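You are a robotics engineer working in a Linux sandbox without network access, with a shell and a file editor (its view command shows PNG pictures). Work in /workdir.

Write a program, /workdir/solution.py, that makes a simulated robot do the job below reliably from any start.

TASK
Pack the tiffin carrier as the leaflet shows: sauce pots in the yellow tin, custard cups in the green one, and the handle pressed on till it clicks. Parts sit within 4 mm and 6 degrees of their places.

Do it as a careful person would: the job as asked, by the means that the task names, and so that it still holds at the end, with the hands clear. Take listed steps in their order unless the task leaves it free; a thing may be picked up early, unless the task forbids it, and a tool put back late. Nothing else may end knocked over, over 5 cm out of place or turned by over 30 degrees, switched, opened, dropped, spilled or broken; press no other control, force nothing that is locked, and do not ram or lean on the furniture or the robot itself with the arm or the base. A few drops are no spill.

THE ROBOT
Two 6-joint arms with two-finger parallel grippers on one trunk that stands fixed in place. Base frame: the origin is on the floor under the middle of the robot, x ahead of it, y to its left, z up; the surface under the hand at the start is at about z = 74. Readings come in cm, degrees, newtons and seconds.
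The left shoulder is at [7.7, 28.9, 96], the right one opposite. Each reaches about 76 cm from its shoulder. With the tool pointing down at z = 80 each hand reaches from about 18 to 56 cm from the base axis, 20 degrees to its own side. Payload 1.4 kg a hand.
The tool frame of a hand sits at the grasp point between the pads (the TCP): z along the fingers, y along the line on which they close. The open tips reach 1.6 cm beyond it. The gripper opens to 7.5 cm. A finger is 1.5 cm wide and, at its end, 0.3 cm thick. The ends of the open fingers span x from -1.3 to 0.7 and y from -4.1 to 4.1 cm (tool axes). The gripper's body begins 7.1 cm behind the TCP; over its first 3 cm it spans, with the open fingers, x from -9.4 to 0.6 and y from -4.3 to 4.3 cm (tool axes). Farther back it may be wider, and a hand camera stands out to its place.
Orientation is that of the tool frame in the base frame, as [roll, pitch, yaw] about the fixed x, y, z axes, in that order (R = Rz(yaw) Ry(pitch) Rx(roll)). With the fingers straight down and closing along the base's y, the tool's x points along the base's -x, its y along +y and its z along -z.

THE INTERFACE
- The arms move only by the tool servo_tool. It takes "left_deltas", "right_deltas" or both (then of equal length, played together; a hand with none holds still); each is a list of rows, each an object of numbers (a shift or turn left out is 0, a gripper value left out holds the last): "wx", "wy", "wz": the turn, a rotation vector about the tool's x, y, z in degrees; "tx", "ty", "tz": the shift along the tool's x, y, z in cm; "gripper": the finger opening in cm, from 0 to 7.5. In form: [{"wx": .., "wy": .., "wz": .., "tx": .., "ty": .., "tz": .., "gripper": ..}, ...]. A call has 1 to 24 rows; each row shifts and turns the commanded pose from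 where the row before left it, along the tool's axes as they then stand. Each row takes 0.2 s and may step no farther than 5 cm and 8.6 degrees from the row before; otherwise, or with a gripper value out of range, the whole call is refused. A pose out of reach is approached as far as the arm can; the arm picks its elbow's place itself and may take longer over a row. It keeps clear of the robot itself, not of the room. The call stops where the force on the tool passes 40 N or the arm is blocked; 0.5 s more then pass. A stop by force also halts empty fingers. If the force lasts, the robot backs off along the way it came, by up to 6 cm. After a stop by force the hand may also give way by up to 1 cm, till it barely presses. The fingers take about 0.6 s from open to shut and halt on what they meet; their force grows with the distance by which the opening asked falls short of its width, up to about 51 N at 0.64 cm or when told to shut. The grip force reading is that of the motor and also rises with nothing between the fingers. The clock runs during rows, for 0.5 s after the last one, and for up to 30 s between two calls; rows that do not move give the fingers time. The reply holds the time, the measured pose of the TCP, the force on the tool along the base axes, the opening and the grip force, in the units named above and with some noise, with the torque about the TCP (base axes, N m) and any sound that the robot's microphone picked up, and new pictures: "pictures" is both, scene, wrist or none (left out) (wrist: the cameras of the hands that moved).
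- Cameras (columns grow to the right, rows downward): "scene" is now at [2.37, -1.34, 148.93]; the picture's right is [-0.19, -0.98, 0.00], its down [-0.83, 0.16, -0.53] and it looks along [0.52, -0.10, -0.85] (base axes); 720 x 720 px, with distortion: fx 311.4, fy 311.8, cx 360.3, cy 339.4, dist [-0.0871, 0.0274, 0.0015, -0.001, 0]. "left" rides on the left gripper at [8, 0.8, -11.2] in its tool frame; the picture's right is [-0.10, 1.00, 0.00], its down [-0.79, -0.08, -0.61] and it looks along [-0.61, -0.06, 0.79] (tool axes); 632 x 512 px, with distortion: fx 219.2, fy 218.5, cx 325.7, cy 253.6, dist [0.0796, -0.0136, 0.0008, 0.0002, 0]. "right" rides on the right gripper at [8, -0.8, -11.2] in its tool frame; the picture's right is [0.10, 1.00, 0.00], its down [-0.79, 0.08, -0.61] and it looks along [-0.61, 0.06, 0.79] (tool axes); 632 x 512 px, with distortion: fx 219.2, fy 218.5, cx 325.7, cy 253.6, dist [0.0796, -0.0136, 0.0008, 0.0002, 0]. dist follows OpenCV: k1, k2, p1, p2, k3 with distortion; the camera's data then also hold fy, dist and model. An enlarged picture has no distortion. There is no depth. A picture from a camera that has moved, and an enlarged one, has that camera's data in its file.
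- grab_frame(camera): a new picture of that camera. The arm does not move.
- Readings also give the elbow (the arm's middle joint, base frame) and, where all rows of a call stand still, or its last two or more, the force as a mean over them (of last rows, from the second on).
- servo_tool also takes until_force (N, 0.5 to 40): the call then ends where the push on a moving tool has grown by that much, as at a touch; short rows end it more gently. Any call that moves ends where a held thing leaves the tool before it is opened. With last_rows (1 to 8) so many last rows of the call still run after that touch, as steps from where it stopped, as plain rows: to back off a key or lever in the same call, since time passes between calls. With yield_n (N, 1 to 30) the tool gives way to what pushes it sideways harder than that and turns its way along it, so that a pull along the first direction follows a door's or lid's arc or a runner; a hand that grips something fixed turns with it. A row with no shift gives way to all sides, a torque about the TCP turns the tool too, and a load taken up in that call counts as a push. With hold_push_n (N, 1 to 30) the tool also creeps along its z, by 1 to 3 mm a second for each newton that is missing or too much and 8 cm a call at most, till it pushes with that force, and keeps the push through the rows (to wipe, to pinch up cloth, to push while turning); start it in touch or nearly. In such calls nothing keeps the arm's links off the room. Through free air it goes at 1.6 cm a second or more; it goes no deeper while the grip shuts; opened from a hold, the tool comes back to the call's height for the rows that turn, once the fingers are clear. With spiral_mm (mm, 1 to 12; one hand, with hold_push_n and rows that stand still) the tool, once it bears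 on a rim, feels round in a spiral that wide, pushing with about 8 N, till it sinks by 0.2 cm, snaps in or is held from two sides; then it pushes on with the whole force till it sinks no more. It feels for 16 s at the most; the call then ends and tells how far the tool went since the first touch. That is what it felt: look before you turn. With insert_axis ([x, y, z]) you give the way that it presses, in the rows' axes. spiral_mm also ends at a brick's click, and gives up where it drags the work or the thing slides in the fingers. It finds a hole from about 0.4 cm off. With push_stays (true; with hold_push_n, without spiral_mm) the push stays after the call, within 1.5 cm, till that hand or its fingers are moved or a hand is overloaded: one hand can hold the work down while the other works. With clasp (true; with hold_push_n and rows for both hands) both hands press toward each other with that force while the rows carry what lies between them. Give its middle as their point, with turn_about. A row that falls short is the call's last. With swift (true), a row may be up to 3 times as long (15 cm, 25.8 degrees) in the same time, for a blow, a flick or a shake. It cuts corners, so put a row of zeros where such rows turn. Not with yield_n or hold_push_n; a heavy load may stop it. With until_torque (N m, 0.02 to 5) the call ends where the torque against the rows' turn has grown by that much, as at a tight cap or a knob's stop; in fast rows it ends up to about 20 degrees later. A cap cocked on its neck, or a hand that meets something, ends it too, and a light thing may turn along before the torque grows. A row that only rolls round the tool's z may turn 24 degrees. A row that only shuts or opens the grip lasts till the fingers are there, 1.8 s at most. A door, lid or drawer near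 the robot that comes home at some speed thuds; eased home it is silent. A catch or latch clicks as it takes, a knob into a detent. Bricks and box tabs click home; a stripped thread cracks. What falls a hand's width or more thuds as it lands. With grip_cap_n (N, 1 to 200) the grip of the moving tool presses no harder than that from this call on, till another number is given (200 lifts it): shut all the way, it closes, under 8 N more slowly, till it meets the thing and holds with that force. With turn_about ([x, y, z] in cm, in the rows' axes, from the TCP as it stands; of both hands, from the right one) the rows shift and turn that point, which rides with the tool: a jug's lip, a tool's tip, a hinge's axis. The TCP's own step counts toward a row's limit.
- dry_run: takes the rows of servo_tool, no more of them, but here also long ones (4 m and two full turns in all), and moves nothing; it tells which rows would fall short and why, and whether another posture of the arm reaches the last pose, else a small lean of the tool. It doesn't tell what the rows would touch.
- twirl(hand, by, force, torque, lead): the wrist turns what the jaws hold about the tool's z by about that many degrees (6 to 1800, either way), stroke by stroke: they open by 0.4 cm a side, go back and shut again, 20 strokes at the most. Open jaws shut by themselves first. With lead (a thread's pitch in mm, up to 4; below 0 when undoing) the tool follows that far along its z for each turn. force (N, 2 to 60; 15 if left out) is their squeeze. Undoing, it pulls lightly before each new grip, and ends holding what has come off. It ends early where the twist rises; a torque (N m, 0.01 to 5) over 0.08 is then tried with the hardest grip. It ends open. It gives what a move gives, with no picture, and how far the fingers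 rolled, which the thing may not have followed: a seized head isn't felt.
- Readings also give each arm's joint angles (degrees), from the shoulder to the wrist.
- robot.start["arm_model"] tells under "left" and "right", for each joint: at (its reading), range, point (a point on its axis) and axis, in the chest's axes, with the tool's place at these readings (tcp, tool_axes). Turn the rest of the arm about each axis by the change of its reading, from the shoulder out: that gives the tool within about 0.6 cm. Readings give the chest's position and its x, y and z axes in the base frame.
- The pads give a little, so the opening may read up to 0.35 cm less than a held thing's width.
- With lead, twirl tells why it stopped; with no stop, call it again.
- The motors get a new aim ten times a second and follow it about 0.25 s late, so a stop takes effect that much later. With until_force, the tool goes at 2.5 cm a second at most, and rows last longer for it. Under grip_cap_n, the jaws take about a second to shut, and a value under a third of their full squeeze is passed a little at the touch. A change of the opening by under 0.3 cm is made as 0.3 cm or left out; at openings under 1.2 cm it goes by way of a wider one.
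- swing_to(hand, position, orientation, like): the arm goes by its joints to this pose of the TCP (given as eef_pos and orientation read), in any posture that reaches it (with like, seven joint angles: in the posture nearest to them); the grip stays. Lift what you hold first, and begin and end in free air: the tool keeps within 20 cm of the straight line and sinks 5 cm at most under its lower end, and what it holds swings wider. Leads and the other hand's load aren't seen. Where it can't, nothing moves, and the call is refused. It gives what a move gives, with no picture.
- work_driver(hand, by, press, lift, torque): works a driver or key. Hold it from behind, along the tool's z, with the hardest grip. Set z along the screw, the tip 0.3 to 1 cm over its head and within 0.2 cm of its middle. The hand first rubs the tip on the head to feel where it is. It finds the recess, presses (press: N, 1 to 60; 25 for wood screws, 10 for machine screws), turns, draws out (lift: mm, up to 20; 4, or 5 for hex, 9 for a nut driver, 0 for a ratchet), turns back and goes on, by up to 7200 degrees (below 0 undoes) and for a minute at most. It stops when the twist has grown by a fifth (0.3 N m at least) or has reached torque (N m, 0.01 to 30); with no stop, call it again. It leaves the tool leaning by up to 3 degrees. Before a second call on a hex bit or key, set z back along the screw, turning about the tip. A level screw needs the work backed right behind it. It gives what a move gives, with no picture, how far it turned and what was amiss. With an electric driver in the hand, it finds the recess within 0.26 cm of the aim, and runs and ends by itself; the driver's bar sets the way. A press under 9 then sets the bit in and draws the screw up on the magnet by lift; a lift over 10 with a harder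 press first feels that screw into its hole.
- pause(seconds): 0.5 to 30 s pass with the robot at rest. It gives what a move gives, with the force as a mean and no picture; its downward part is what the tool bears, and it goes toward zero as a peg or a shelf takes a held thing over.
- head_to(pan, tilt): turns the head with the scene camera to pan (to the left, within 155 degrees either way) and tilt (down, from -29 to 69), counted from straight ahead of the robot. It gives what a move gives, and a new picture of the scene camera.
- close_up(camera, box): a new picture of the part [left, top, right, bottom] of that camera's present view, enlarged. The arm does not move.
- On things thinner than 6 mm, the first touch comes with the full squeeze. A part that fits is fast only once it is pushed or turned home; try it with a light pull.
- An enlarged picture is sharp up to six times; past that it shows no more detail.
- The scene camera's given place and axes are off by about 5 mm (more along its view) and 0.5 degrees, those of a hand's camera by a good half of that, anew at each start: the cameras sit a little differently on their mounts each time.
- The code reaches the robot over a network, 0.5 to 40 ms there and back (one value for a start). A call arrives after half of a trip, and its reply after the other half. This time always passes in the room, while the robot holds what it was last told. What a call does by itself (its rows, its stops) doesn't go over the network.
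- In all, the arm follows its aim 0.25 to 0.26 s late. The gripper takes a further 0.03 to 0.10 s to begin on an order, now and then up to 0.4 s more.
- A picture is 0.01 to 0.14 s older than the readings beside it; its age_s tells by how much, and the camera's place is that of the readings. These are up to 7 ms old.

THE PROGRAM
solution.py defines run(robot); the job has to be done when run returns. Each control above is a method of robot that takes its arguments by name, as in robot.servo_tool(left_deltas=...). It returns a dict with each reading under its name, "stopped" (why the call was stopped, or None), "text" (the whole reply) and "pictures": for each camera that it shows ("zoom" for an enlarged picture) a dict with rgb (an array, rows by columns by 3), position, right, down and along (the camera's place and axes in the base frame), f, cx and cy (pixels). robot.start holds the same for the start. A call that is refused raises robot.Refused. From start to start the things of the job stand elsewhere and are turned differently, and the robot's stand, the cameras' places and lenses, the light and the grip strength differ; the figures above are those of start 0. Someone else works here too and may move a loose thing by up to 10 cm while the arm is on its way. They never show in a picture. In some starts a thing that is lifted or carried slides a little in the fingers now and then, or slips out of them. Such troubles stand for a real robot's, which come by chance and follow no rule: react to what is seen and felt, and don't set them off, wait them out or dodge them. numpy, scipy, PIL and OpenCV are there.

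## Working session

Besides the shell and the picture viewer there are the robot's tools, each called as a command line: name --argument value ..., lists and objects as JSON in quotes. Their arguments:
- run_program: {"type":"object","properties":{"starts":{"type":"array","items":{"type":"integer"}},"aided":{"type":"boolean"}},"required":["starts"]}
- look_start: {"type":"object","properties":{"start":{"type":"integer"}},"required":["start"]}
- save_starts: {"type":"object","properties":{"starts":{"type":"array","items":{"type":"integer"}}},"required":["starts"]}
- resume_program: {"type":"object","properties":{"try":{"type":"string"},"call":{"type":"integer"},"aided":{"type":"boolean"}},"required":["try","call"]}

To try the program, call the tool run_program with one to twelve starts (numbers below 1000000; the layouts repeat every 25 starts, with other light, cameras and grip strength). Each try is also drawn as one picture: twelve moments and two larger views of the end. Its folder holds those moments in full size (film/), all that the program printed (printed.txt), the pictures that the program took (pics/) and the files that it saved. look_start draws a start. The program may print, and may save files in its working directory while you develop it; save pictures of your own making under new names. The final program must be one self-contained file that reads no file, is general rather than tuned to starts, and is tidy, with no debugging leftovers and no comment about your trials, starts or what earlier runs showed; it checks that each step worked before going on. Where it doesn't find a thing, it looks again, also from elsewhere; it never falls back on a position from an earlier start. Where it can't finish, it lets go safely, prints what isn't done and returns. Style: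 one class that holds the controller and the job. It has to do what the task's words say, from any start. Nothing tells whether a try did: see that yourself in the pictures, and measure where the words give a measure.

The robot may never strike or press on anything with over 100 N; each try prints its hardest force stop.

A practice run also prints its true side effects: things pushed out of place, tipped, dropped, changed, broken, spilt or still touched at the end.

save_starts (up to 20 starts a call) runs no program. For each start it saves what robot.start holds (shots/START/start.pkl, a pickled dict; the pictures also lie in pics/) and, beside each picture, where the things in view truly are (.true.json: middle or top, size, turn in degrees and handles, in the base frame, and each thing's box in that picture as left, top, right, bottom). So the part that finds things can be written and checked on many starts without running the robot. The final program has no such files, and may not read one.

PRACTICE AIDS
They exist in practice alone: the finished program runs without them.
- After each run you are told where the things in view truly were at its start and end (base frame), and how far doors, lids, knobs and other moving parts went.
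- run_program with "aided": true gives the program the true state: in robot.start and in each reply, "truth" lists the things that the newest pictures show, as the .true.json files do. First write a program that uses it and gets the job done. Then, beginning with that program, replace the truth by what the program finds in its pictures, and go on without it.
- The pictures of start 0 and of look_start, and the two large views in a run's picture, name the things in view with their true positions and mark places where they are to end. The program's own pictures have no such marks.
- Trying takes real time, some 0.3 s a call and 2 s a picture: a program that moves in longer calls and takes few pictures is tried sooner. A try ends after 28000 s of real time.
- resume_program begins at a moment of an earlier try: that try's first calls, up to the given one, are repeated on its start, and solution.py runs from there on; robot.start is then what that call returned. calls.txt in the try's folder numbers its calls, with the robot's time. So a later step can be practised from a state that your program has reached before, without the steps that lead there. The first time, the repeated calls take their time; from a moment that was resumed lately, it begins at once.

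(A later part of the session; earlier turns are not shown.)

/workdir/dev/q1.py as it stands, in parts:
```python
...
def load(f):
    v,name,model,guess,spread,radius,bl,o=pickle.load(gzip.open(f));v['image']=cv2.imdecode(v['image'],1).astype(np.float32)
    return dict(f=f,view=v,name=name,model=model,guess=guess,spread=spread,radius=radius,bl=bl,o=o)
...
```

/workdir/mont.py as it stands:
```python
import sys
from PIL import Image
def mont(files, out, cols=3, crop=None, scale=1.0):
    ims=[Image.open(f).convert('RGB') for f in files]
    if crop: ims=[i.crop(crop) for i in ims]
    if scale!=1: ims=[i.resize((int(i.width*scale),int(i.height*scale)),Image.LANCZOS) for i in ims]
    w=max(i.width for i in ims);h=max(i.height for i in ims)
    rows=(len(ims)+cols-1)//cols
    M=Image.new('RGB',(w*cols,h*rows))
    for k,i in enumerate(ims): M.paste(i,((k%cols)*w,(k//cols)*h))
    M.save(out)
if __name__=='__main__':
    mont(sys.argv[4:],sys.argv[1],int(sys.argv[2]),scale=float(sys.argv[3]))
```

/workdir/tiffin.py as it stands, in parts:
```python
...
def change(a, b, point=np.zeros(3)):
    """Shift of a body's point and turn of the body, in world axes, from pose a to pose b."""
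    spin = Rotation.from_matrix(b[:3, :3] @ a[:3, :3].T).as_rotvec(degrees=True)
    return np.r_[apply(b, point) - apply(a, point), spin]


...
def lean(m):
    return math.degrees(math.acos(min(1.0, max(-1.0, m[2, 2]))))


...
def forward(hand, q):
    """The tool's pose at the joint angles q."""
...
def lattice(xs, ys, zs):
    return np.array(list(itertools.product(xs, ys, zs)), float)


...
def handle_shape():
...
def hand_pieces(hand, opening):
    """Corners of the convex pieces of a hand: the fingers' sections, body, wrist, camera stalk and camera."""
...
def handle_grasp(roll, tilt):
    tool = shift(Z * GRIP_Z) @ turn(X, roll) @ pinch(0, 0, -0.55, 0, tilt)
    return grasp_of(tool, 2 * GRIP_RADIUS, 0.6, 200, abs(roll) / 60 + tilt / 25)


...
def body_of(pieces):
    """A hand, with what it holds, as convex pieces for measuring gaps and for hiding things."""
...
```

```bash
cd /workdir && cat > /tmp/mass.py <<'E'
import sys,glob,pickle,collections;sys.path.insert(0,'/workdir')
import numpy as np,tiffin as t
np.set_printoptions(precision=2,suppress=True,linewidth=200)
def J(hand,q,pt): return np.column_stack([t.change(t.forward(hand,q),t.forward(hand,q+s),pt) for s in np.eye(6)])
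T=collections.defaultdict(list);L=collections.defaultdict(list)
for f in sorted(sum([glob.glob('/workdir/runs/%s_start*/moves.pkl'%a) for a in ('026','027','029','035','038')],[])):
    M=pickle.load(open(f,'rb'));prev={}
    for n,hand,held,k,b,path,a in M:
        p=prev.get(hand)
        rest=path[-1]-a[2]
        j=J(hand,a[2],np.zeros(3));u=np.degrees(j[2])/t.STIFFNESS
        if held and not p: T[held].append((u,rest,j[2]@rest))
        if p and not held:
            L[p].append((u,rest,j[2]@rest))
            if p=='handle': print(f[14:25],hand[0],'compl %.2f'%(j[2]@u),'dz %.2f'%(j[2]@rest),'u',u,'rest',rest,'pitch %.0f'%(180-t.lean(t.forward(hand,a[2]))))
        prev[hand]=held
for k in T:
    for D in (T,L):
        u=np.concatenate([x[0] for x in D[k]]);r=np.concatenate([x[1] for x in D[k]])
        print(k,'w=%.2f N'%(u@r/(u@u)),'res %.2f -> %.2f'%(r.std(),(r-u*(u@r/(u@u))).std()),end=' | ')
    print()
E
python3 /tmp/mass.py
cat > /tmp/hp.py <<'E'
import sys;sys.path.insert(0,'/workdir')
import numpy as np,tiffin as t
own=t.handle_shape()['cloud']
bar=t.lattice(np.linspace(-7.65,7.65,61),np.linspace(-.85,.85,9),[1.68])
for roll in (0,30,60,70,80,90,105,120):
    for tilt in (0,15,30,45):
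        g=t.handle_grasp(roll,tilt);print(roll,tilt,[round(float(t.gap(t.body_of(t.hand_pieces('right',2+2*p)),g['tool'],bar)),2) for p in (0,.6,.8,1.0,1.2,1.4)])
E
python3 /tmp/hp.py
```

```text
026_start10 r compl 0.73 dz -0.13 u [ 0.   -0.29 -0.35 -0.89 -0.29 -0.25] rest [-0.48 -0.62  0.02  1.87 -0.49 -0.51] pitch 73
026_start11 r compl 0.99 dz -1.04 u [ 0.   -0.3  -0.42 -1.13 -0.01 -0.24] rest [-0.56  0.39  0.62  0.78 -0.44 -0.23] pitch 68
026_start12 r compl 0.81 dz -0.36 u [ 0.   -0.29 -0.36 -0.99  0.21  0.25] rest [ 0.14 -0.1   0.09  1.06  0.14  0.01] pitch 73
026_start6/ r compl 0.20 dz -0.23 u [ 0.   -0.26 -0.17  0.09 -0.16  0.02] rest [ 0.02  0.23  0.29 -0.24  0.04  0.12] pitch 5
026_start6/ r compl 0.86 dz 0.15 u [ 0.   -0.3  -0.37 -1.05 -0.14  0.24] rest [ 0.12  0.08 -0.02 -0.48 -0.01  0.08] pitch 68
026_start6/ r compl 0.32 dz -0.49 u [ 0.   -0.26 -0.21 -0.34 -0.37 -0.02] rest [-0.07  0.75  0.09  0.34  0.05 -0.05] pitch 47
026_start6/ r compl 0.21 dz -0.24 u [ 0.   -0.26 -0.14  0.27  0.08  0.04] rest [-0.18  0.28  0.23 -0.15 -0.04 -0.5 ] pitch 10
026_start6/ r compl 0.48 dz -0.12 u [ 0.   -0.41 -0.24 -0.11  0.03 -0.01] rest [ 0.05  0.07  0.12 -0.06  0.01  0.02] pitch 16
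026_start6/ l compl 0.70 dz -0.28 u [ 0.   -0.43 -0.27 -0.25  0.61 -0.24] rest [-0.02 -0.14  0.99 -0.89  0.19  0.07] pitch 71
026_start9/ r compl 0.86 dz -0.86 u [ 0.   -0.3  -0.39 -1.01  0.16 -0.23] rest [ 0.2   0.09  0.38  1.45 -0.04  0.07] pitch 61
027_start31 r compl 0.47 dz -0.72 u [ 0.   -0.4  -0.24 -0.08 -0.24  0.02] rest [-0.03  0.23  1.16 -0.5   0.17  0.03] pitch 5
027_start31 l compl 0.65 dz 0.30 u [ 0.   -0.38 -0.26 -0.77 -0.05 -0.26] rest [ 0.6  -0.67  0.06  0.65  0.62  0.08] pitch 93
027_start35 r compl 0.81 dz -0.74 u [ 0.   -0.3  -0.36 -0.98 -0.21 -0.24] rest [-0.77 -0.23  0.67  1.33 -0.55  0.06] pitch 72
027_start37 r compl 0.83 dz -1.02 u [ 0.   -0.29 -0.37 -1.02  0.19  0.25] rest [0.23 0.55 0.26 1.46 0.07 0.15] pitch 74
029_start29 r compl 0.30 dz -0.38 u [ 0.   -0.27 -0.22 -0.3  -0.21  0.09] rest [-0.06  0.43  0.34 -0.05 -0.11 -0.13] pitch 25
029_start29 r compl 0.24 dz 0.84 u [ 0.   -0.26 -0.11  0.46 -0.02  0.08] rest [-0.11 -1.26  0.28  1.33 -0.51 -0.03] pitch 19
029_start29 r compl 0.30 dz 0.40 u [ 0.   -0.28 -0.11  0.55 -0.07  0.11] rest [-0.18 -0.53  0.04  0.5   0.16 -0.03] pitch 26
029_start29 r compl 0.29 dz 0.16 u [ 0.   -0.31 -0.14  0.38  0.02  0.07] rest [ 0.08 -0.22 -0.21 -0.28 -0.18  0.05] pitch 15
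029_start29 r compl 1.04 dz 0.40 u [ 0.   -0.35 -0.39 -1.18 -0.   -0.25] rest [ 0.01 -0.23 -0.46  0.28 -0.02 -0.11] pitch 74
029_start29 r compl 0.23 dz 0.24 u [ 0.   -0.26 -0.13  0.37 -0.03 -0.07] rest [-0.07 -0.3  -0.44 -0.28  0.02 -0.09] pitch 15
029_start33 r compl 0.83 dz -0.50 u [ 0.   -0.28 -0.39 -0.98 -0.21 -0.24] rest [ 0.11  0.41 -0.07  0.78  0.42  0.2 ] pitch 69
029_start4/ r compl 0.99 dz -1.27 u [ 0.   -0.31 -0.39 -1.16 -0.04 -0.25] rest [-0.18  0.37  0.62  1.34  0.37  0.18] pitch 73
029_start54 r compl 0.87 dz -0.76 u [ 0.   -0.31 -0.38 -1.02  0.16 -0.23] rest [ 0.05  0.02  0.43  1.15 -0.43  0.02] pitch 64
029_start56 r compl 0.97 dz -0.26 u [ 0.   -0.32 -0.38 -1.14 -0.07  0.25] rest [ 0.16  0.13 -0.03  0.5   0.18  0.08] pitch 76
029_start62 r compl 1.00 dz -1.07 u [ 0.   -0.31 -0.39 -1.18  0.01  0.25] rest [ 0.21  0.19  0.34  1.64 -0.22 -0.25] pitch 74
035_start25 r compl 0.84 dz -0.30 u [ 0.   -0.31 -0.3  -1.13 -0.05  0.26] rest [-0.25  0.33  0.3  -0.21 -0.26 -0.02] pitch 82
035_start26 r compl 0.83 dz -0.52 u [ 0.   -0.31 -0.31 -1.11 -0.06  0.26] rest [-0.49  0.5   0.13  0.4  -0.5   0.34] pitch 81
035_start27 r compl 0.78 dz -1.41 u [ 0.   -0.3  -0.38 -0.91  0.24  0.22] rest [0.34 0.54 0.75 1.78 0.11 0.41] pitch 62
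035_start30 r compl 0.26 dz -0.55 u [ 0.   -0.28 -0.21 -0.18 -0.04  0.03] rest [-0.03  0.48  0.65  0.07 -0.04  0.04] pitch 17
035_start30 r compl 0.88 dz -0.85 u [ 0.   -0.29 -0.36 -1.12 -0.07  0.25] rest [-0.24 -0.07  0.23  1.88  0.1  -0.04] pitch 79
035_start79 r compl 0.99 dz -1.07 u [ 0.   -0.31 -0.4  -1.15 -0.03 -0.24] rest [-0.49  0.72  0.66  0.3  -0.41 -0.21] pitch 72
035_start81 r compl 0.44 dz 0.03 u [ 0.   -0.39 -0.23 -0.04 -0.21  0.02] rest [ 0.07 -0.67  1.22 -0.85 -0.04 -0.03] pitch 4
035_start81 l compl 0.72 dz -0.36 u [ 0.   -0.39 -0.3  -0.78  0.07 -0.25] rest [ 0.2  -0.42  0.51  1.26 -0.27  0.83] pitch 86
038_start53 r compl 0.45 dz 0.14 u [ 0.   -0.37 -0.25 -0.29  0.19  0.  ] rest [ 0.17 -0.17 -0.23  1.05  0.13  0.16] pitch 32
038_start53 l compl 0.70 dz -0.08 u [ 0.   -0.42 -0.3  -0.61  0.19 -0.26] rest [ 0.19 -0.59  0.7   0.87 -0.05  0.25] pitch 83
038_start57 r compl 0.92 dz -0.61 u [ 0.   -0.33 -0.37 -1.06 -0.14 -0.25] rest [0.14 0.12 0.58 0.21 0.1  0.38] pitch 73
038_start58 r compl 0.50 dz 4.88 u [ 0.   -0.4  -0.23 -0.03 -0.41  0.1 ] rest [  62.58  -67.3    99.58  -96.13   30.99 -125.96] pitch 23
038_start58 r compl 0.82 dz -0.93 u [ 0.   -0.27 -0.38 -1.02 -0.16 -0.25] rest [-0.47 -0.2   0.26  2.44  0.21 -0.48] pitch 78
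038_start59 r compl 0.89 dz -1.10 u [ 0.   -0.3  -0.37 -1.08  0.12 -0.25] rest [0.57 0.07 0.64 1.56 0.39 0.37] pitch 72
038_start60 r compl 0.77 dz -0.78 u [ 0.   -0.3  -0.31 -1.04 -0.11 -0.26] rest [-0.17  0.34  0.41  1.08 -0.33 -0.74] pitch 83
038_start60 r compl 0.49 dz -0.61 u [ 0.   -0.32 -0.25 -0.66 -0.13  0.01] rest [ 0.06  0.46  0.08  1.16 -0.1   0.15] pitch 47
038_start60 r compl 0.86 dz -0.61 u [ 0.   -0.32 -0.31 -1.13 -0.06  0.26] rest [-0.23 -0.16  0.01  1.79 -0.18 -0.14] pitch 81
038_start61 r compl 1.00 dz -0.85 u [ 0.   -0.31 -0.41 -1.13 -0.02 -0.24] rest [ 0.1  -0.22  0.78  0.88 -0.12  0.42] pitch 68
frame w=2.50 N res 0.48 -> 0.39 | frame w=-1.04 N res 0.90 -> 0.88 | 
blue tin w=2.10 N res 0.61 -> 0.45 | blue tin w=-1.05 N res 3.81 -> 3.78 | 
yellow tin w=1.72 N res 0.45 -> 0.35 | yellow tin w=-0.02 N res 5.40 -> 5.40 | 
first pot w=0.64 N res 0.39 -> 0.38 | first pot w=0.25 N res 5.34 -> 5.34 | 
second pot w=0.33 N res 0.36 -> 0.36 | second pot w=-0.12 N res 0.35 -> 0.35 | 
green tin w=1.02 N res 0.30 -> 0.28 | green tin w=0.30 N res 6.79 -> 6.78 | 
first cup w=0.23 N res 0.29 -> 0.29 | first cup w=2.49 N res 9.93 -> 9.91 | 
second cup w=0.24 N res 0.32 -> 0.31 | second cup w=0.95 N res 7.81 -> 7.81 | 
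lid w=1.01 N res 0.40 -> 0.37 | lid w=0.01 N res 4.28 -> 4.28 | 
handle w=1.09 N res 0.49 -> 0.43 | handle w=-1.22 N res 13.13 -> 13.12 | 
0 0 [2.52, 2.52, 2.52, 2.52, 2.52, 2.52]
0 15 [2.11, 2.11, 2.11, 2.11, 2.11, 2.11]
0 30 [1.92, 1.92, 1.92, 1.92, 1.92, 1.92]
0 45 [1.81, 1.81, 1.81, 1.81, 1.81, 1.81]
30 0 [1.68, 1.68, 1.68, 1.68, 1.68, 1.68]
30 15 [1.41, 1.41, 1.41, 1.41, 1.41, 1.41]
30 30 [1.29, 1.29, 1.29, 1.29, 1.29, 1.29]
30 45 [1.22, 1.22, 1.22, 1.22, 1.22, 1.22]
60 0 [1.35, 0.98, 0.8, 0.66, 0.54, 0.42]
60 15 [1.29, 0.88, 0.76, 0.65, 0.53, 0.35]
60 30 [1.21, 0.87, 0.72, 0.63, 0.51, 0.37]
60 45 [1.2, 0.85, 0.72, 0.59, 0.46, 0.33]
70 0 [1.49, 0.97, 0.82, 0.66, 0.5, 0.3]
70 15 [1.44, 0.93, 0.75, 0.61, 0.45, 0.3]
70 30 [1.4, 0.89, 0.74, 0.58, 0.45, 0.3]
70 45 [1.36, 0.88, 0.73, 0.58, 0.43, 0.28]
80 0 [1.69, 1.1, 0.9, 0.7, 0.51, 0.31]
80 15 [1.63, 1.06, 0.87, 0.68, 0.49, 0.3]
80 30 [1.55, 1.01, 0.83, 0.65, 0.46, 0.28]
80 45 [1.4, 0.92, 0.75, 0.58, 0.42, 0.25]
90 0 [1.52, 0.93, 0.73, 0.53, 0.34, 0.14]
90 15 [1.45, 0.88, 0.7, 0.51, 0.32, 0.13]
90 30 [1.36, 0.83, 0.64, 0.46, 0.28, 0.11]
90 45 [1.11, 0.7, 0.56, 0.39, 0.22, 0.06]
105 0 [1.08, 0.48, 0.29, 0.09, -0.11, -0.3]
105 15 [1.02, 0.45, 0.27, 0.08, -0.11, -0.3]
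105 30 [0.85, 0.4, 0.23, 0.03, -0.14, -0.32]
105 45 [0.59, 0.19, 0.08, -0.06, -0.15, -0.32]
120 0 [0.41, -0.07, -0.11, -0.25, -0.31, -0.26]
120 15 [0.35, -0.11, -0.27, -0.34, -0.31, -0.26]
120 30 [0.21, -0.24, -0.3, -0.34, -0.33, -0.26]
120 45 [0.01, -0.39, -0.43, -0.34, -0.33, -0.3]
```

```bash
cd /workdir && ./ctx 038_start58 630 650 | cut -c1-200; ls runs/038_start58/ | grep -v '^f[0-9]' | tr '\n' ' '; ls runs/038_start58/film
```

```text
630 719s straight rest [-0.28 -0.39 -0.91 -0.82 2.02 -0.53] open 3.15 grip 0.0
632 729s travel right [21. -43.9 106.9] rest [0.8 -1.4 0.2 -1.7 -1.9 -1.1] q [-44. -15. 95. 85. 90. 0.]
634 729s SURVEY missing [] table 73.83 frame [-0.1 0. 2.2] -0
635 729s fit#358 scene frame q0.69 d [-0.06 -0. -0. 0.05 -0.09 -0.17] [-0.1 0. -0.1] -0
635 729s fit#359 scene handle q0.20 d [-1.2 -0.41 -0. -0.64 -1.35 0.24] [3. 5.4 16.9] -32
635 729s fit#360 scene handle q0.25 d [-1.98 -0.05 -0.89 7.97 -13.08 0.03] [2.2 5.7 16. ] -32
635 729s fit#361 scene handle q0.18 d [-3.03 0.4 -0.93 7.75 3.98 8.64] [1.2 6.2 14.1] -54
635 729s fit#362 scene handle q0.20 d [-5.54 0.95 -1.09 -2.89 2.43 0.01] [-1.3 6.7 13.9] -62
635 729s fit#363 scene handle q0.15 d [-1.96 -0.32 -0.27 9.94 -7.76 11.43] [2.2 5.4 14.8] -50
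635 729s fit#364 scene handle q0.20 d [-6.69 0.51 -0.49 -1.7 0.34 -2.47] [-2.5 6.3 14.6] -65
635 729s fit#365 scene handle q0.17 d [-5.74 1. -0.62 6.1 -3.27 0.99] [-1.5 6.8 14.4] -49
635 729s fit#366 scene handle q0.19 d [-1.89 0.05 -0.1 2.88 -3.85 4.62] [2.4 5.8 14.9] -46
635 729s fit#367 scene handle q0.22 d [-7.23 0.38 -0.84 -1.47 -2.35 1.11] [-3. 6.1 14.2] -49
635 729s fit#368 scene handle q0.23 d [-7.49 -0.15 -0.9 -8.44 -2.31 1.13] [-3.3 5.6 14.1] -49
635 729s fit#369 scene handle q0.22 d [-4.38 -0.43 -0.35 0.58 7.97 5.78] [-0.1 5.3 14.7] -33
635 729s fit#370 scene handle q0.19 d [-3.45 -0.23 -0.53 3.17 -3.44 2.65] [0.8 5.5 14.5] -36
635 729s fit#371 scene handle q0.18 d [-0.24 1.35 0.08 -3.83 9.21 7.77] [4. 7.1 15.1] -31
635 729s fit#372 scene handle q0.21 d [-2. 0.78 -0.27 -5.65 -7.11 6.47] [2.2 6.5 14.8] -32
635 729s fit#373 scene handle q0.17 d [-1.61 -0.96 -0.28 -8.22 -3.26 3.16] [2.6 4.8 14.8] -23
635 729s fit#374 scene handle q0.20 d [-4.13 -0.07 -0.79 -2.56 7.45 5.32] [0.1 5.7 14.2] -21
635 729s fit#375 scene handle q0.22 d [-1.38 1.12 -0.18 -2.75 2.51 4.37] [2.8 6.9 14.9] -22
635 729s fit#376 scene handle q0.25 d [-2.35 1.55 -0.48 -1.84 2.07 2.32] [1.9 7.3 14.6] -24
635 729s fit#377 scene handle q0.18 d [-3.91 -0.72 -0.28 -7.04 -0.36 -0.29] [0.3 5.1 14.8] -14
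635 729s fit#378 scene handle q0.19 d [-1.37 0.11 -0.29 -3.01 1.7 2.92] [2.9 5.9 14.7] -11
635 729s fit#379 scene handle q0.22 d [-0.93 1.01 0.05 -2.99 3.7 3.2 ] [3.3 6.7 15.1] -11
635 729s fit#380 scene handle q0.22 d [-2.96 1.27 -0.43 -1.45 2.55 -3.46] [1.3 7. 14.6] -18
635 729s fit#381 scene handle q0.15 d [-1.19 -0.07 -0.28 -3.67 1.25 3.6 ] [3.1 5.7 14.8] 1
635 729s fit#382 scene handle q0.19 d [-1.71 0.32 -0.09 -2.33 6.18 4.59] [2.5 6.1 14.9] 2
635 729s fit#383 scene handle q0.17 d [-1.74 3.26 -0.2 1.41 0.49 -0.46] [2.5 9. 14.8] -3
635 729s fit#384 scene handle q0.18 d [-1.83 3.73 -0.21 -3.59 -2.75 3.98] [2.4 9.5 14.8] 2
635 729s TROUBLE the handle is not in the carrier
638 729s fit#385 scene handle q0.43 d [-0.27 -0.07 0.01 -0.71 -3.08 1.36] [2.1 2.7 -0.9] -0
638 729s fit#386 scene handle q0.35 d [0.24 -0.1 -0.01 -0.68 0.66 0.52] [2.6 2.7 -0.9] -1
638 729s fit#387 scene handle q0.34 d [-0.41 0.02 -0.01 0.19 -2.3 0.99] [2. 2.8 -0.9] -1
638 729s SURVEY missing [] table 73.83 frame [-0.1 0. -0.1] -0; handle [2.1 2.7 -0.9] -0
639 729s fit#388 scene frame q0.72 d [-0.03 0.02 0. 0.01 -0.06 0.08] [-0.1 0. -0.1] 0
639 729s fit#389 scene lid q0.86 d [0.02 -0.09 0.01 -0.14 0.03 -0.01] [-0.2 0. -0.1]
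639 729s PACKED lid [-0.09 -0.07 14.12] lean 0.1 true [([0.14, 0.03, 15.7], 0)]
639 729s fit#390 scene frame q0.76 d [0. -0.01 0. 0.07 -0.15 0.01] [-0.1 0. -0.1] 0
639 729s TROUBLE no grasp brings the handle to its place
641 729s SURVEY missing [] table 73.83 frame [-1.3 -0.8 -2.2] 0
642 729s fit#391 scene frame q0.78 d [-0.02 -0. 0. 0.08 -0.14 -0.04] [-0.1 0. -0.1] 0
642 729s fit#392 scene handle q0.19 d [-1.31 -0.4 -0. -0.7 -0.98 0.14] [3. 5.4 16.9] -32
642 729s fit#393 scene handle q0.22 d [-1.57 0.04 -1.66 0.92 -4.73 2.06] [2.7 5.8 15.2] -30
642 729s fit#394 scene handle q0.20 d [-7.58 0.9 -0.78 8.05 -9.71 6.87] [-3.3 6.7 14.3] -54
642 729s fit#395 scene handle q0.20 d [-7.33 0.74 -0.54 -5.44 0.37 -0.99] [-3. 6.5 14.5] -63
642 729s fit#396 scene handle q0.17 d [-1.78 0.08 -0.17 1.02 7.12 8.48] [2.4 5.9 14.9] -54
642 729s fit#397 scene handle q0.22 d [-7.21 0.21 -1.32 0.42 -1.31 -0.52] [-3. 6. 13.7] -62
642 729s fit#398 scene handle q0.21 d [-3.33 0.4 -0.55 5.37 2.42 0.8 ] [1. 6.2 14.5] -49
642 729s fit#399 scene handle q0.17 d [-2.09 0.01 -0.43 -0.61 -2.19 3.3 ] [2.2 5.8 14.6] -47
642 729s fit#400 scene handle q0.22 d [-6.94 0.54 -0.99 7.69 -5.26 9.91] [-2.7 6.3 14. ] -40
642 729s fit#401 scene handle q0.21 d [-6.38 -0.93 -0.92 -5.12 4.37 -2.01] [-2.1 4.8 14.1] -52
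642 729s fit#402 scene handle q0.20 d [-3.97 -0.3 -0.6 -3.38 6.64 6.01] [0.3 5.5 14.4] -32
642 729s fit#403 scene handle q0.19 d [-2. -0.12 -0.27 0.05 3.97 3.73] [2.3 5.7 14.8] -34
642 729s fit#404 scene handle q0.17 d [-0.76 0.46 0.12 4.5 3.52 7.7 ] [3.5 6.2 15.1] -30
642 729s fit#405 scene handle q0.22 d [-1.98 0.79 -0.31 -5.61 -7.25 6.05] [2.3 6.5 14.7] -32
642 729s fit#406 scene handle q0.19 d [-4.14 -0.68 -0.66 4.44 -3.43 0.27] [0.2 5.1 14.4] -26
642 729s fit#407 scene handle q0.21 d [-1.82 -1.4 -0.02 -7.57 -3.85 6.92] [2.5 4.4 15. ] -19
642 729s fit#408 scene handle q0.24 d [-1.69 1.15 -0.29 -4.43 -4.44 4.39] [2.5 6.9 14.7] -22
642 729s fit#409 scene handle q0.28 d [-2.2 1.53 -0.72 -3.4 1.48 1. ] [2. 7.3 14.3] -25
642 729s fit#410 scene handle q0.17 d [-1.61 -0.57 -0.45 -7.32 9.06 1.82] [2.7 5.2 14.6] -12
642 729s fit#411 scene handle q0.20 d [-1.88 -0.21 -0.03 -2.39 2.11 -0.67] [2.4 5.6 15. ] -15
642 729s fit#412 scene handle q0.24 d [-0.66 0.91 -0.44 -3.52 3.07 2.19] [3.6 6.7 14.6] -12
642 729s fit#413 scene handle q0.22 d [-3.97 2.13 -0.54 2.36 -0.95 -1.21] [0.3 7.9 14.5] -15
642 729s fit#414 scene handle q0.17 d [-0.92 1.06 -0.16 -0.88 0.47 0.5 ] [3.4 6.9 14.9] -1
642 729s fit#415 scene handle q0.22 d [-1.08 -0.07 -0.32 -0.01 4.54 -1.39] [3.2 5.7 14.7] -3
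642 729s fit#416 scene handle q0.18 d [-1.59 3.04 -0.32 -7.41 -4.19 2.46] [2.7 8.8 14.7] 1
642 729s fit#417 scene handle q0.18 d [-1.45 3.84 -0.33 -4.89 0.55 0.1 ] [2.8 9.6 14.7] -2
642 729s TROUBLE the handle is not in the carrier
645 729s fit#418 scene handle q0.50 d [0.01 -0.01 -0.05 -0.06 0.32 0.15] [1.3 0.8 1. ] -0
645 729s fit#419 scene handle q0.33 d [0.22 0.47 -0.05 -1.37 -0.73 -0.08] [1.5 1.2 1. ] -0
645 729s fit#420 scene handle q0.42 d [-0.94 -0.23 -0.05 -5.83 1.57 0.02] [0.3 0.5 1. ] -0
645 729s SURVEY missing [] table 73.83 frame [-0.1 0. -0.1] 0; handle [1.3 0.8 1. ] -0
646 729s fit#421 scene frame q0.73 d [-0.04 -0. 0. 0.03 -0.07 -0.06] [-0.1 0. -0.1] 0
646 729s fit#422 scene lid q0.84 d [0.02 -0.09 0.01 -0.13 0.04 -0. ] [-0.2 0. -0.1]
646 729s PACKED lid [-0.09 -0.07 14.12] lean 0.1 true [([0.14, 0.03, 15.7], 0)]
646 729s fit#423 scene frame q0.77 d [-0. -0.01 0. 0.07 -0.13 0.01] [-0.1 0. -0.1] 0
646 729s PLAN handle right grasp [-0.2 -0.9 5.3] lean 61 direct [41.4 -7.6 90.2] yaw 122 cost 10.3 0.5s
649 773s travel right [36.3 -16.6 81.5] rest [-0.6 0.5 -0.3 0.3 1.8 1.2] q [-5. 26. 147. -34. 35. 40.]
650 773s fit#424 hand handle q0.39 d [-0.84 2.3 -0.2 -2.01 1.06 1.93] 
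650 773s TROUBLE the handle is not where it was
calls.txt film film.png log.txt m007.pkz m037.pkz m050.pkz m053.pkz m056.pkz m160.pkz m172.pkz m182.pkz m186.pkz m189.pkz m193.pkz m234.pkz m237.pkz m240.pkz m244.pkz m250.pkz m359.pkz m360.pkz m361.pkz m362.pkz m363.pkz m364.pkz m365.pkz m366.pkz m367.pkz m368.pkz m369.pkz m370.pkz m371.pkz m372.pkz m373.pkz m374.pkz m375.pkz m376.pkz m377.pkz m378.pkz m379.pkz m380.pkz m381.pkz m382.pkz m383.pkz m384.pkz m385.pkz m386.pkz m387.pkz m392.pkz m393.pkz m394.pkz m395.pkz m396.pkz m397.pkz m398.pkz m399.pkz m400.pkz m401.pkz m402.pkz m403.pkz m404.pkz m405.pkz m406.pkz m407.pkz m408.pkz m409.pkz m410.pkz m411.pkz m412.pkz m413.pkz m414.pkz m415.pkz m416.pkz m417.pkz m418.pkz m419.pkz m420.pkz m424.pkz m425.pkz m426.pkz m427.pkz m432.pkz m433.pkz m434.pkz m435.pkz m436.pkz m437.pkz m438.pkz m439.pkz m440.pkz m441.pkz m442.pkz m443.pkz m444.pkz m445.pkz m446.pkz m447.pkz m448.pkz m449.pkz m450.pkz m451.pkz m452.pkz m453.pkz m454.pkz m455.pkz m456.pkz m457.pkz m458.pkz m459.pkz m460.pkz m465.pkz m466.pkz m467.pkz m468.pkz m469.pkz m470.pkz m471.pkz m472.pkz m473.pkz m474.pkz m475.pkz m476.pkz m477.pkz m478.pkz m479.pkz m480.pkz m481.pkz m482.pkz m483.pkz m484.pkz m485.pkz m486.pkz m487.pkz m488.pkz m489.pkz m490.pkz m491.pkz m492.pkz m493.pkz m498.pkz m499.pkz m500.pkz m501.pkz m502.pkz m503.pkz m504.pkz m505.pkz m506.pkz m507.pkz m508.pkz m509.pkz m510.pkz m511.pkz m512.pkz m513.pkz m514.pkz m515.pkz m516.pkz m517.pkz m518.pkz m519.pkz m520.pkz m521.pkz m522.pkz m523.pkz moves.pkl pics printed.txt s022_frame.pkz s049_blue_tin.pkz s112_yellow_tin.pkz s136_yellow_tin.pkz s186_yellow_tin.pkz s233_first_pot.pkz s256_first_pot.pkz s296_second_pot.pkz s324_second_pot.pkz s365_green_tin.pkz s408_first_cup.pkz s444_second_cup.pkz s486_lid.pkz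 s538_handle.pkz s554_trouble.pkz s559_handle.pkz s559_trouble.pkz s563_handle.pkz s563_trouble.pkz s567_handle.pkz s635_trouble.pkz s639_handle.pkz s639_trouble.pkz s642_trouble.pkz s646_handle.pkz s650_trouble.pkz s656_handle.pkz s656_trouble.pkz s659_trouble.pkz s663_handle.pkz s663_trouble.pkz s666_trouble.pkz s670_handle.pkz s670_trouble.pkz s673_trouble.pkz solution.py 00_0s.png
01_33s.png
02_59s.png
03_95s.png
04_139s.png
05_196s.png
06_250s.png
07_347s.png
08_484s.png
09_641s.png
10_716s.png
11_821s.png
```

```bash
cd /workdir && python3 mont.py /tmp/m.png 3 0.7 runs/038_start58/f385.jpg runs/038_start58/f418.jpg runs/038_start58/f424.jpg; ./ctx 038_start58 538 567 | grep -v 'fit#'; cat src/3_matching.py
```

```text
538 613s PACKED lid [-0.06 -0.14 14.12] lean 0.1 true [([0.05, 0.08, 15.7], 0)]
538 613s PLAN handle right grasp [-0.2 1. 5.1] lean 20 direct [41.4 -7.6 90.2] yaw 122 cost 4.2 2.4s
541 623s travel right [54.9 -39.1 81.3] rest [0.1 0.2 0.6 -0. 0.6 0.1] q [-22. 59. 58. 53. 69. 39.]
546 627s settle 4 from [0.8 0.85 -1.6 -0.16 0.43 0.41] to [-0.01 0.02 -0.33 0.89 0.06 0.26]
548 629s straight rest [0.03 0.28 -0.42 0.32 0.3 0.25] open 3.19 grip 0.0
550 630s settle 1 from [0.06 0.46 -0.97 0.4 0.51 0.34] to [0.06 0.03 -0. 0.03 -0.2 -0.09]
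552 634s straight rest [0.51 -0.36 0.75 -0.44 -1.35 -0.1 ] open 1.89 grip 55.9
554 636s TROUBLE the right arm was stopped: stopped in row 6 (right hand): the held thing left the tool; the commanded pose is now the measu
555 641s travel right [20.8 -43.7 106.9] rest [0.1 -0.5 -0.9 0.6 1.4 1.8] q [-45. -15. 93. 83. 90. 2.]
558 641s SURVEY missing [] table 73.83 frame [-0.1 0.1 -0.1] -0; handle [0.1 -0.3 -0.7] -0
559 641s PACKED lid [-0.06 -0.14 14.12] lean 0.1 true [([0.05, 0.08, 15.7], 0)]
559 641s TROUBLE no grasp brings the handle to its place
562 641s SURVEY missing [] table 73.83 frame [-0.1 0.1 -0.1] -0; handle [-0.2 -0.2 -0.4] -0
563 641s PACKED lid [-0.06 -0.14 14.12] lean 0.1 true [([0.05, 0.08, 15.7], 0)]
563 641s TROUBLE no grasp brings the handle to its place
566 641s SURVEY missing [] table 73.83 frame [-0.1 0.1 -0.1] -0; handle [-0.4 -0.1 -0.1] -0
567 641s PACKED lid [-0.06 -0.14 14.12] lean 0.1 true [([0.05, 0.08, 15.7], 0)]
567 641s PLAN handle right grasp [-0.5 1.1 5.1] lean 34 direct [41.4 -7.6 90.2] yaw 122 cost 8.6 5.9s
# ---------------------------------------------------------------- matching models with pictures

def picture_pose(picture):
    return pose(np.c_[picture["right"], picture["down"], picture["along"]], picture["position"])


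def pixels(picture, points):
    """Where points, given in the camera's frame, show in the picture."""
    depth = np.maximum(points[..., 2], 0.1)
    x, y = points[..., 0] / depth, points[..., 1] / depth
    if picture.get("dist") is not None:
        k1, k2, p1, p2, k3 = picture["dist"]
        r2 = x * x + y * y
        gain = 1 + r2 * (k1 + r2 * (k2 + r2 * k3))
        x, y = x * gain + 2 * p1 * x * y + p2 * (r2 + 2 * x * x), y * gain + p1 * (r2 + 2 * y * y) + 2 * p2 * x * y
    return np.stack([picture["f"] * x + picture["cx"], picture.get("fy", picture["f"]) * y + picture["cy"]], -1)


def sample(image, uv):
    uv = uv.astype(np.float32)
    return cv2.remap(image, uv[..., 0], uv[..., 1], cv2.INTER_LINEAR, borderMode=cv2.BORDER_REPLICATE)


def view_of(picture, name, camera):
    """An undistorted picture, smoothed for finding edges, with its camera's name and pose in the world."""
    image = cv2.GaussianBlur(picture["rgb"].astype(np.float32), (0, 0), 0.9)
    return {"image": image, "name": name, "camera": camera, **{key: picture[key] for key in ("f", "cx", "cy")}}


def stitch(pictures):
    """One picture made of close-ups that were taken from the same camera pose."""
    f = pictures[0]["f"]
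    lows = np.array([-np.array([p["cx"], p["cy"]]) * f / p["f"] for p in pictures])
    highs = lows + [(np.array(p["rgb"].shape[1::-1]) - 1) * f / p["f"] for p in pictures]
    size = (highs.max(0) - lows.min(0)).astype(int)
    rgb = None
    for picture, low in zip(pictures, lows - lows.min(0)):
        warp = np.c_[np.eye(2) * f / picture["f"], low]
        border = cv2.BORDER_REPLICATE if rgb is None else cv2.BORDER_TRANSPARENT
        rgb = cv2.warpAffine(picture["rgb"], warp, tuple(size), dst=rgb, borderMode=border)
    return {"rgb": rgb, "f": f, "cx": -lows[:, 0].min(), "cy": -lows[:, 1].min()}


def hidden(points, eye, model):
    """Which points a model hides from the eye, both given in the model's frame; a camera's own housing hides none."""
    out = np.zeros(len(points), bool)
    way, far = unit(eye - points), norm(eye - points, axis=1)
    for index, planes in enumerate(model["solids"]):
        if (planes[:, :3] @ eye + planes[:, 3]).max() < 1.5:
            continue
        rate = way @ planes[:, :3].T
        crossing = -(points @ planes[:, :3].T + planes[:, 3] + 0.03) / np.where(abs(rate) < 1e-9, 1e-9, rate)
        leave = np.where(rate >= 0, crossing, np.inf)
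        enter = np.maximum(np.where(rate < 0, crossing, -np.inf).max(1), 0)
        hit = np.minimum(leave.min(1), far) - enter > 0.05
        if index in model["bowls"]:
            hit &= (enter > 0) | (planes[leave.argmin(1), 2] < 0.99)
        out |= hit
    return out


def unhidden(eye, points, blockers):
    """Which world points lie behind none of the blockers, pairs of model and pose."""
    ok, rays = np.ones(len(points), bool), unit(points - eye)
    for model, place in blockers:
        offset = apply(place, model["centre"]) - eye
        near = ok & (offset @ offset - (rays @ offset) ** 2 < (model["size"] + 0.5) ** 2)
        if near.any():
            back = inv(place)
            ok[near] = ~hidden(apply(back, points[near]), apply(back, eye), model)
    return ok


def in_sight(view, points, blockers):
    """Which world points lie inside the picture and behind none of the blockers."""
    seen = apply(inv(view["camera"]), points)
    uv = pixels(view, seen)
    ok = (seen[:, 2] > 1) & (uv > 3).all(1) & (uv < np.array(view["image"].shape[1::-1]) - 4).all(1)
    ok[ok] = unhidden(view["camera"][:3, 3], points[ok], blockers)
    return ok


def outline(view, model, place, blockers=()):
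    """The model's edge samples that show in the view: world points, pixels, normals in the picture, contrasts."""
    edges = model["edges"]
    tangents, radii = edges[:, 3:6], edges[:, 6:7]
    to_eye = apply(inv(place), view["camera"][:3, 3]) - edges[:, :3]
    across = to_eye - tangents * (to_eye * tangents).sum(1, keepdims=True)
    share = np.clip(radii / norm(across, axis=1, keepdims=True), 0, 1)
    across = unit(across)
    outward = share * across + np.sqrt(1 - share ** 2) * np.cross(tangents, across)
    points = apply(place, edges[:, :3] + radii * outward)
    ok = edges[:, 8] * (np.cross(tangents, Z) * to_eye).sum(1) >= 0
    ok[ok] = in_sight(view, points[ok], [(model, place), *blockers])
    points, to_camera = points[ok], inv(view["camera"])
    uv = pixels(view, apply(to_camera, points))
    ahead = pixels(view, apply(to_camera, points + 0.01 * tangents[ok] @ place[:3, :3].T))
    return points, uv, unit(ahead - uv + 1e-9)[:, ::-1] * [-1, 1], edges[ok, 7]


def edge_strength(gradient, contrast):
    return np.where(contrast != 0, np.maximum(contrast * gradient.mean(-1), 0), np.sqrt((gradient ** 2).mean(-1)))


def nearest_edges(view, uv, normals, contrasts, reach):
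    """For each sample, the offset along its normal to the likeliest edge within reach pixels, and a weight."""
    offsets = np.arange(-reach - 2, reach + 3)
    rays = uv[:, None] + offsets[:, None] * normals[:, None]
    sideways = normals[:, None, ::-1] * [1.5, -1.5]
    profile = sum(sample(view["image"], rays + s * sideways) for s in (-1, 0, 1)) / 3
    strength = edge_strength((profile[:, 2:] - profile[:, :-2]) / 2, contrasts[:, None])
    before, peak, after = strength[:, :-2], strength[:, 1:-1], strength[:, 2:]
    weight = np.where((peak >= before) & (peak > after) & (peak > 2), peak / (peak + 8), 0)
    best = np.arange(len(uv)), (weight * np.exp(-(offsets[2:-2] / reach) ** 2)).argmax(1)
    fraction = 0.5 * (before - after)[best] / np.minimum((before - 2 * peak + after)[best], -1e-6)
    return offsets[2:-2][best[1]] + np.clip(fraction, -0.5, 0.5), weight[best]


def slide(view, model, place, radius, blockers=()):
    """Slides the model across the view, by up to radius, to where its outline meets the most edges."""
    _, uv, normals, contrasts = outline(view, model, place, blockers)
    if not len(uv):
        return place
    ray = apply(inv(view["camera"]) @ place, model["centre"])
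    reach = radius * view["f"] / max(ray[2], 1)
    step = max(2, round(reach / 22))
    steps = np.arange(-round(reach / step), round(reach / step) + 1) * step
    if step not in view:
        view[step] = np.gradient(cv2.GaussianBlur(view["image"], (0, 0), 0.6 * step), axis=(0, 1))
    down, right = view[step]
    score = np.zeros((len(steps), len(steps)))
    for (u, v), normal, contrast in zip(np.round(uv).astype(int), normals, contrasts):
        window = np.ix_(np.clip(v + steps, 0, down.shape[0] - 1), np.clip(u + steps, 0, down.shape[1] - 1))
        strength = edge_strength(normal[0] * right[window] + normal[1] * down[window], contrast)
        score += strength / (strength + 10 / step)
    row, column = np.unravel_index(score.argmax(), score.shape)
    moved = np.array([steps[column], steps[row], 0]) * ray[2] / view["f"]
    return shift(view["camera"][:3, :3] @ moved) @ place


def fit(view, model, guess, spread, blockers=(), reaches=(10, 7, 5, 3, 3), start=None):
    """Fits the model's edges to the view, near a guess whose six errors have the given spread.

    Blur makes a thing look a little larger or smaller than it is, so its size is a seventh unknown.
    Returns the pose, the share of edge samples that were met and the information that the view holds on the pose.
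    """
    place = guess if start is None else start
    prior = np.diag(1 / np.r_[spread, SIZE_ERROR] ** 2)
    for reach in reaches:
        points, uv, normals, contrasts = outline(view, model, place, blockers)
        if len(points) < 20:
            return guess, 0.0, np.zeros((6, 6))
        offsets, weights = nearest_edges(view, uv, normals, contrasts, reach)
        seen = apply(inv(view["camera"]), points)
        slope = np.c_[normals, -(normals * seen[:, :2]).sum(1) / seen[:, 2]] * view["f"] / seen[:, 2:]
        slope = slope @ view["camera"][:3, :3].T
        levers = points - apply(place, model["centre"])
        jacobian = np.c_[slope, np.radians(np.cross(levers, slope)), (levers * slope).sum(1)]
        pull, step = prior @ np.r_[change(place, guess, model["centre"]), 0], np.zeros(7)
        for scale in (reach / 2, reach / 4, reach / 5):
            trust = weights / (1 + ((offsets - jacobian @ step) / scale) ** 2) ** 2 / (reach / 3) ** 2
            information = jacobian.T @ (trust[:, None] * jacobian)
            step = np.linalg.solve(information + prior, jacobian.T @ (trust * offsets) + pull)
        place = changed(place, step[:6], model["centre"])
    information -= np.outer(information[6], information[6]) / (information[6, 6] + prior[6, 6])
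    met = (abs(offsets - jacobian @ step) < 1.2) & (weights > 0.2)
    return place, met.sum() / max(len(met), 45), information[:6, :6]


def best_fit(view, model, guess, spread, radius, blockers, tries):
    """The best of several fits that start at various poses within a radius of the guess."""
    scale = view["f"] / norm(apply(guess, model["centre"]) - view["camera"][:3, 3])
    reaches = [reach for reach in (22, 15, 10) if reach <= 0.5 * radius * scale] + [7, 5, 3, 3]
    best, scatter = fit(view, model, guess, spread, blockers, reaches), np.random.default_rng(0)
    for attempt in range(tries):
        if best[1] > 0.75:
            break
        around, share, slack = (best[0], 0.2, 0.4) if attempt % 2 else (guess, 0.5 if attempt else 0, 1)
        start = changed(around, scatter.normal(0, np.multiply(spread, share)), model["centre"])
        if attempt % 4 < 2:
            start = slide(view, model, start, slack * radius, blockers)
        best = max(best, fit(view, model, guess, spread, blockers, reaches, start), key=lambda found: found[1])
    return best


def agreement(view, model, place, blockers=()):
    """How well the model's edges lie on edges of the view, from 0 to 1, without any fitting."""
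    _, uv, normals, contrasts = outline(view, model, place, blockers)
    if len(uv) < 20:
        return 0.0
    offsets, weights = nearest_edges(view, uv, normals, contrasts, 4)
    return np.mean(weights * np.exp(-(offsets / 3) ** 2))


def peaks(score, apart, count):
    """Rows and columns of the highest maxima of a score that lie apart from each other."""
    score = score.copy()
    for _ in range(count):
        row, column = np.unravel_index(score.argmax(), score.shape)
        yield row, column
        cv2.circle(score, (int(column), int(row)), int(apart), float(score.min()), -1)


def circle_score(image, radius):
    """For each pixel, how much of a circle of this radius around it lies on edges."""
    down, across = np.gradient(cv2.GaussianBlur(image, (0, 0), 1.0), axis=(0, 1))
    score = np.zeros(image.shape[:2], np.float32)
    for angle in np.linspace(0, np.pi, 18, endpoint=False):
        c, s = math.cos(angle), math.sin(angle)
        strength = np.sqrt(((c * down + s * across) ** 2).mean(-1))
        for sign in (-1, 1):
            score += np.roll(strength / (strength + 6), (round(sign * radius * c), round(sign * radius * s)), (0, 1))
    return score
```

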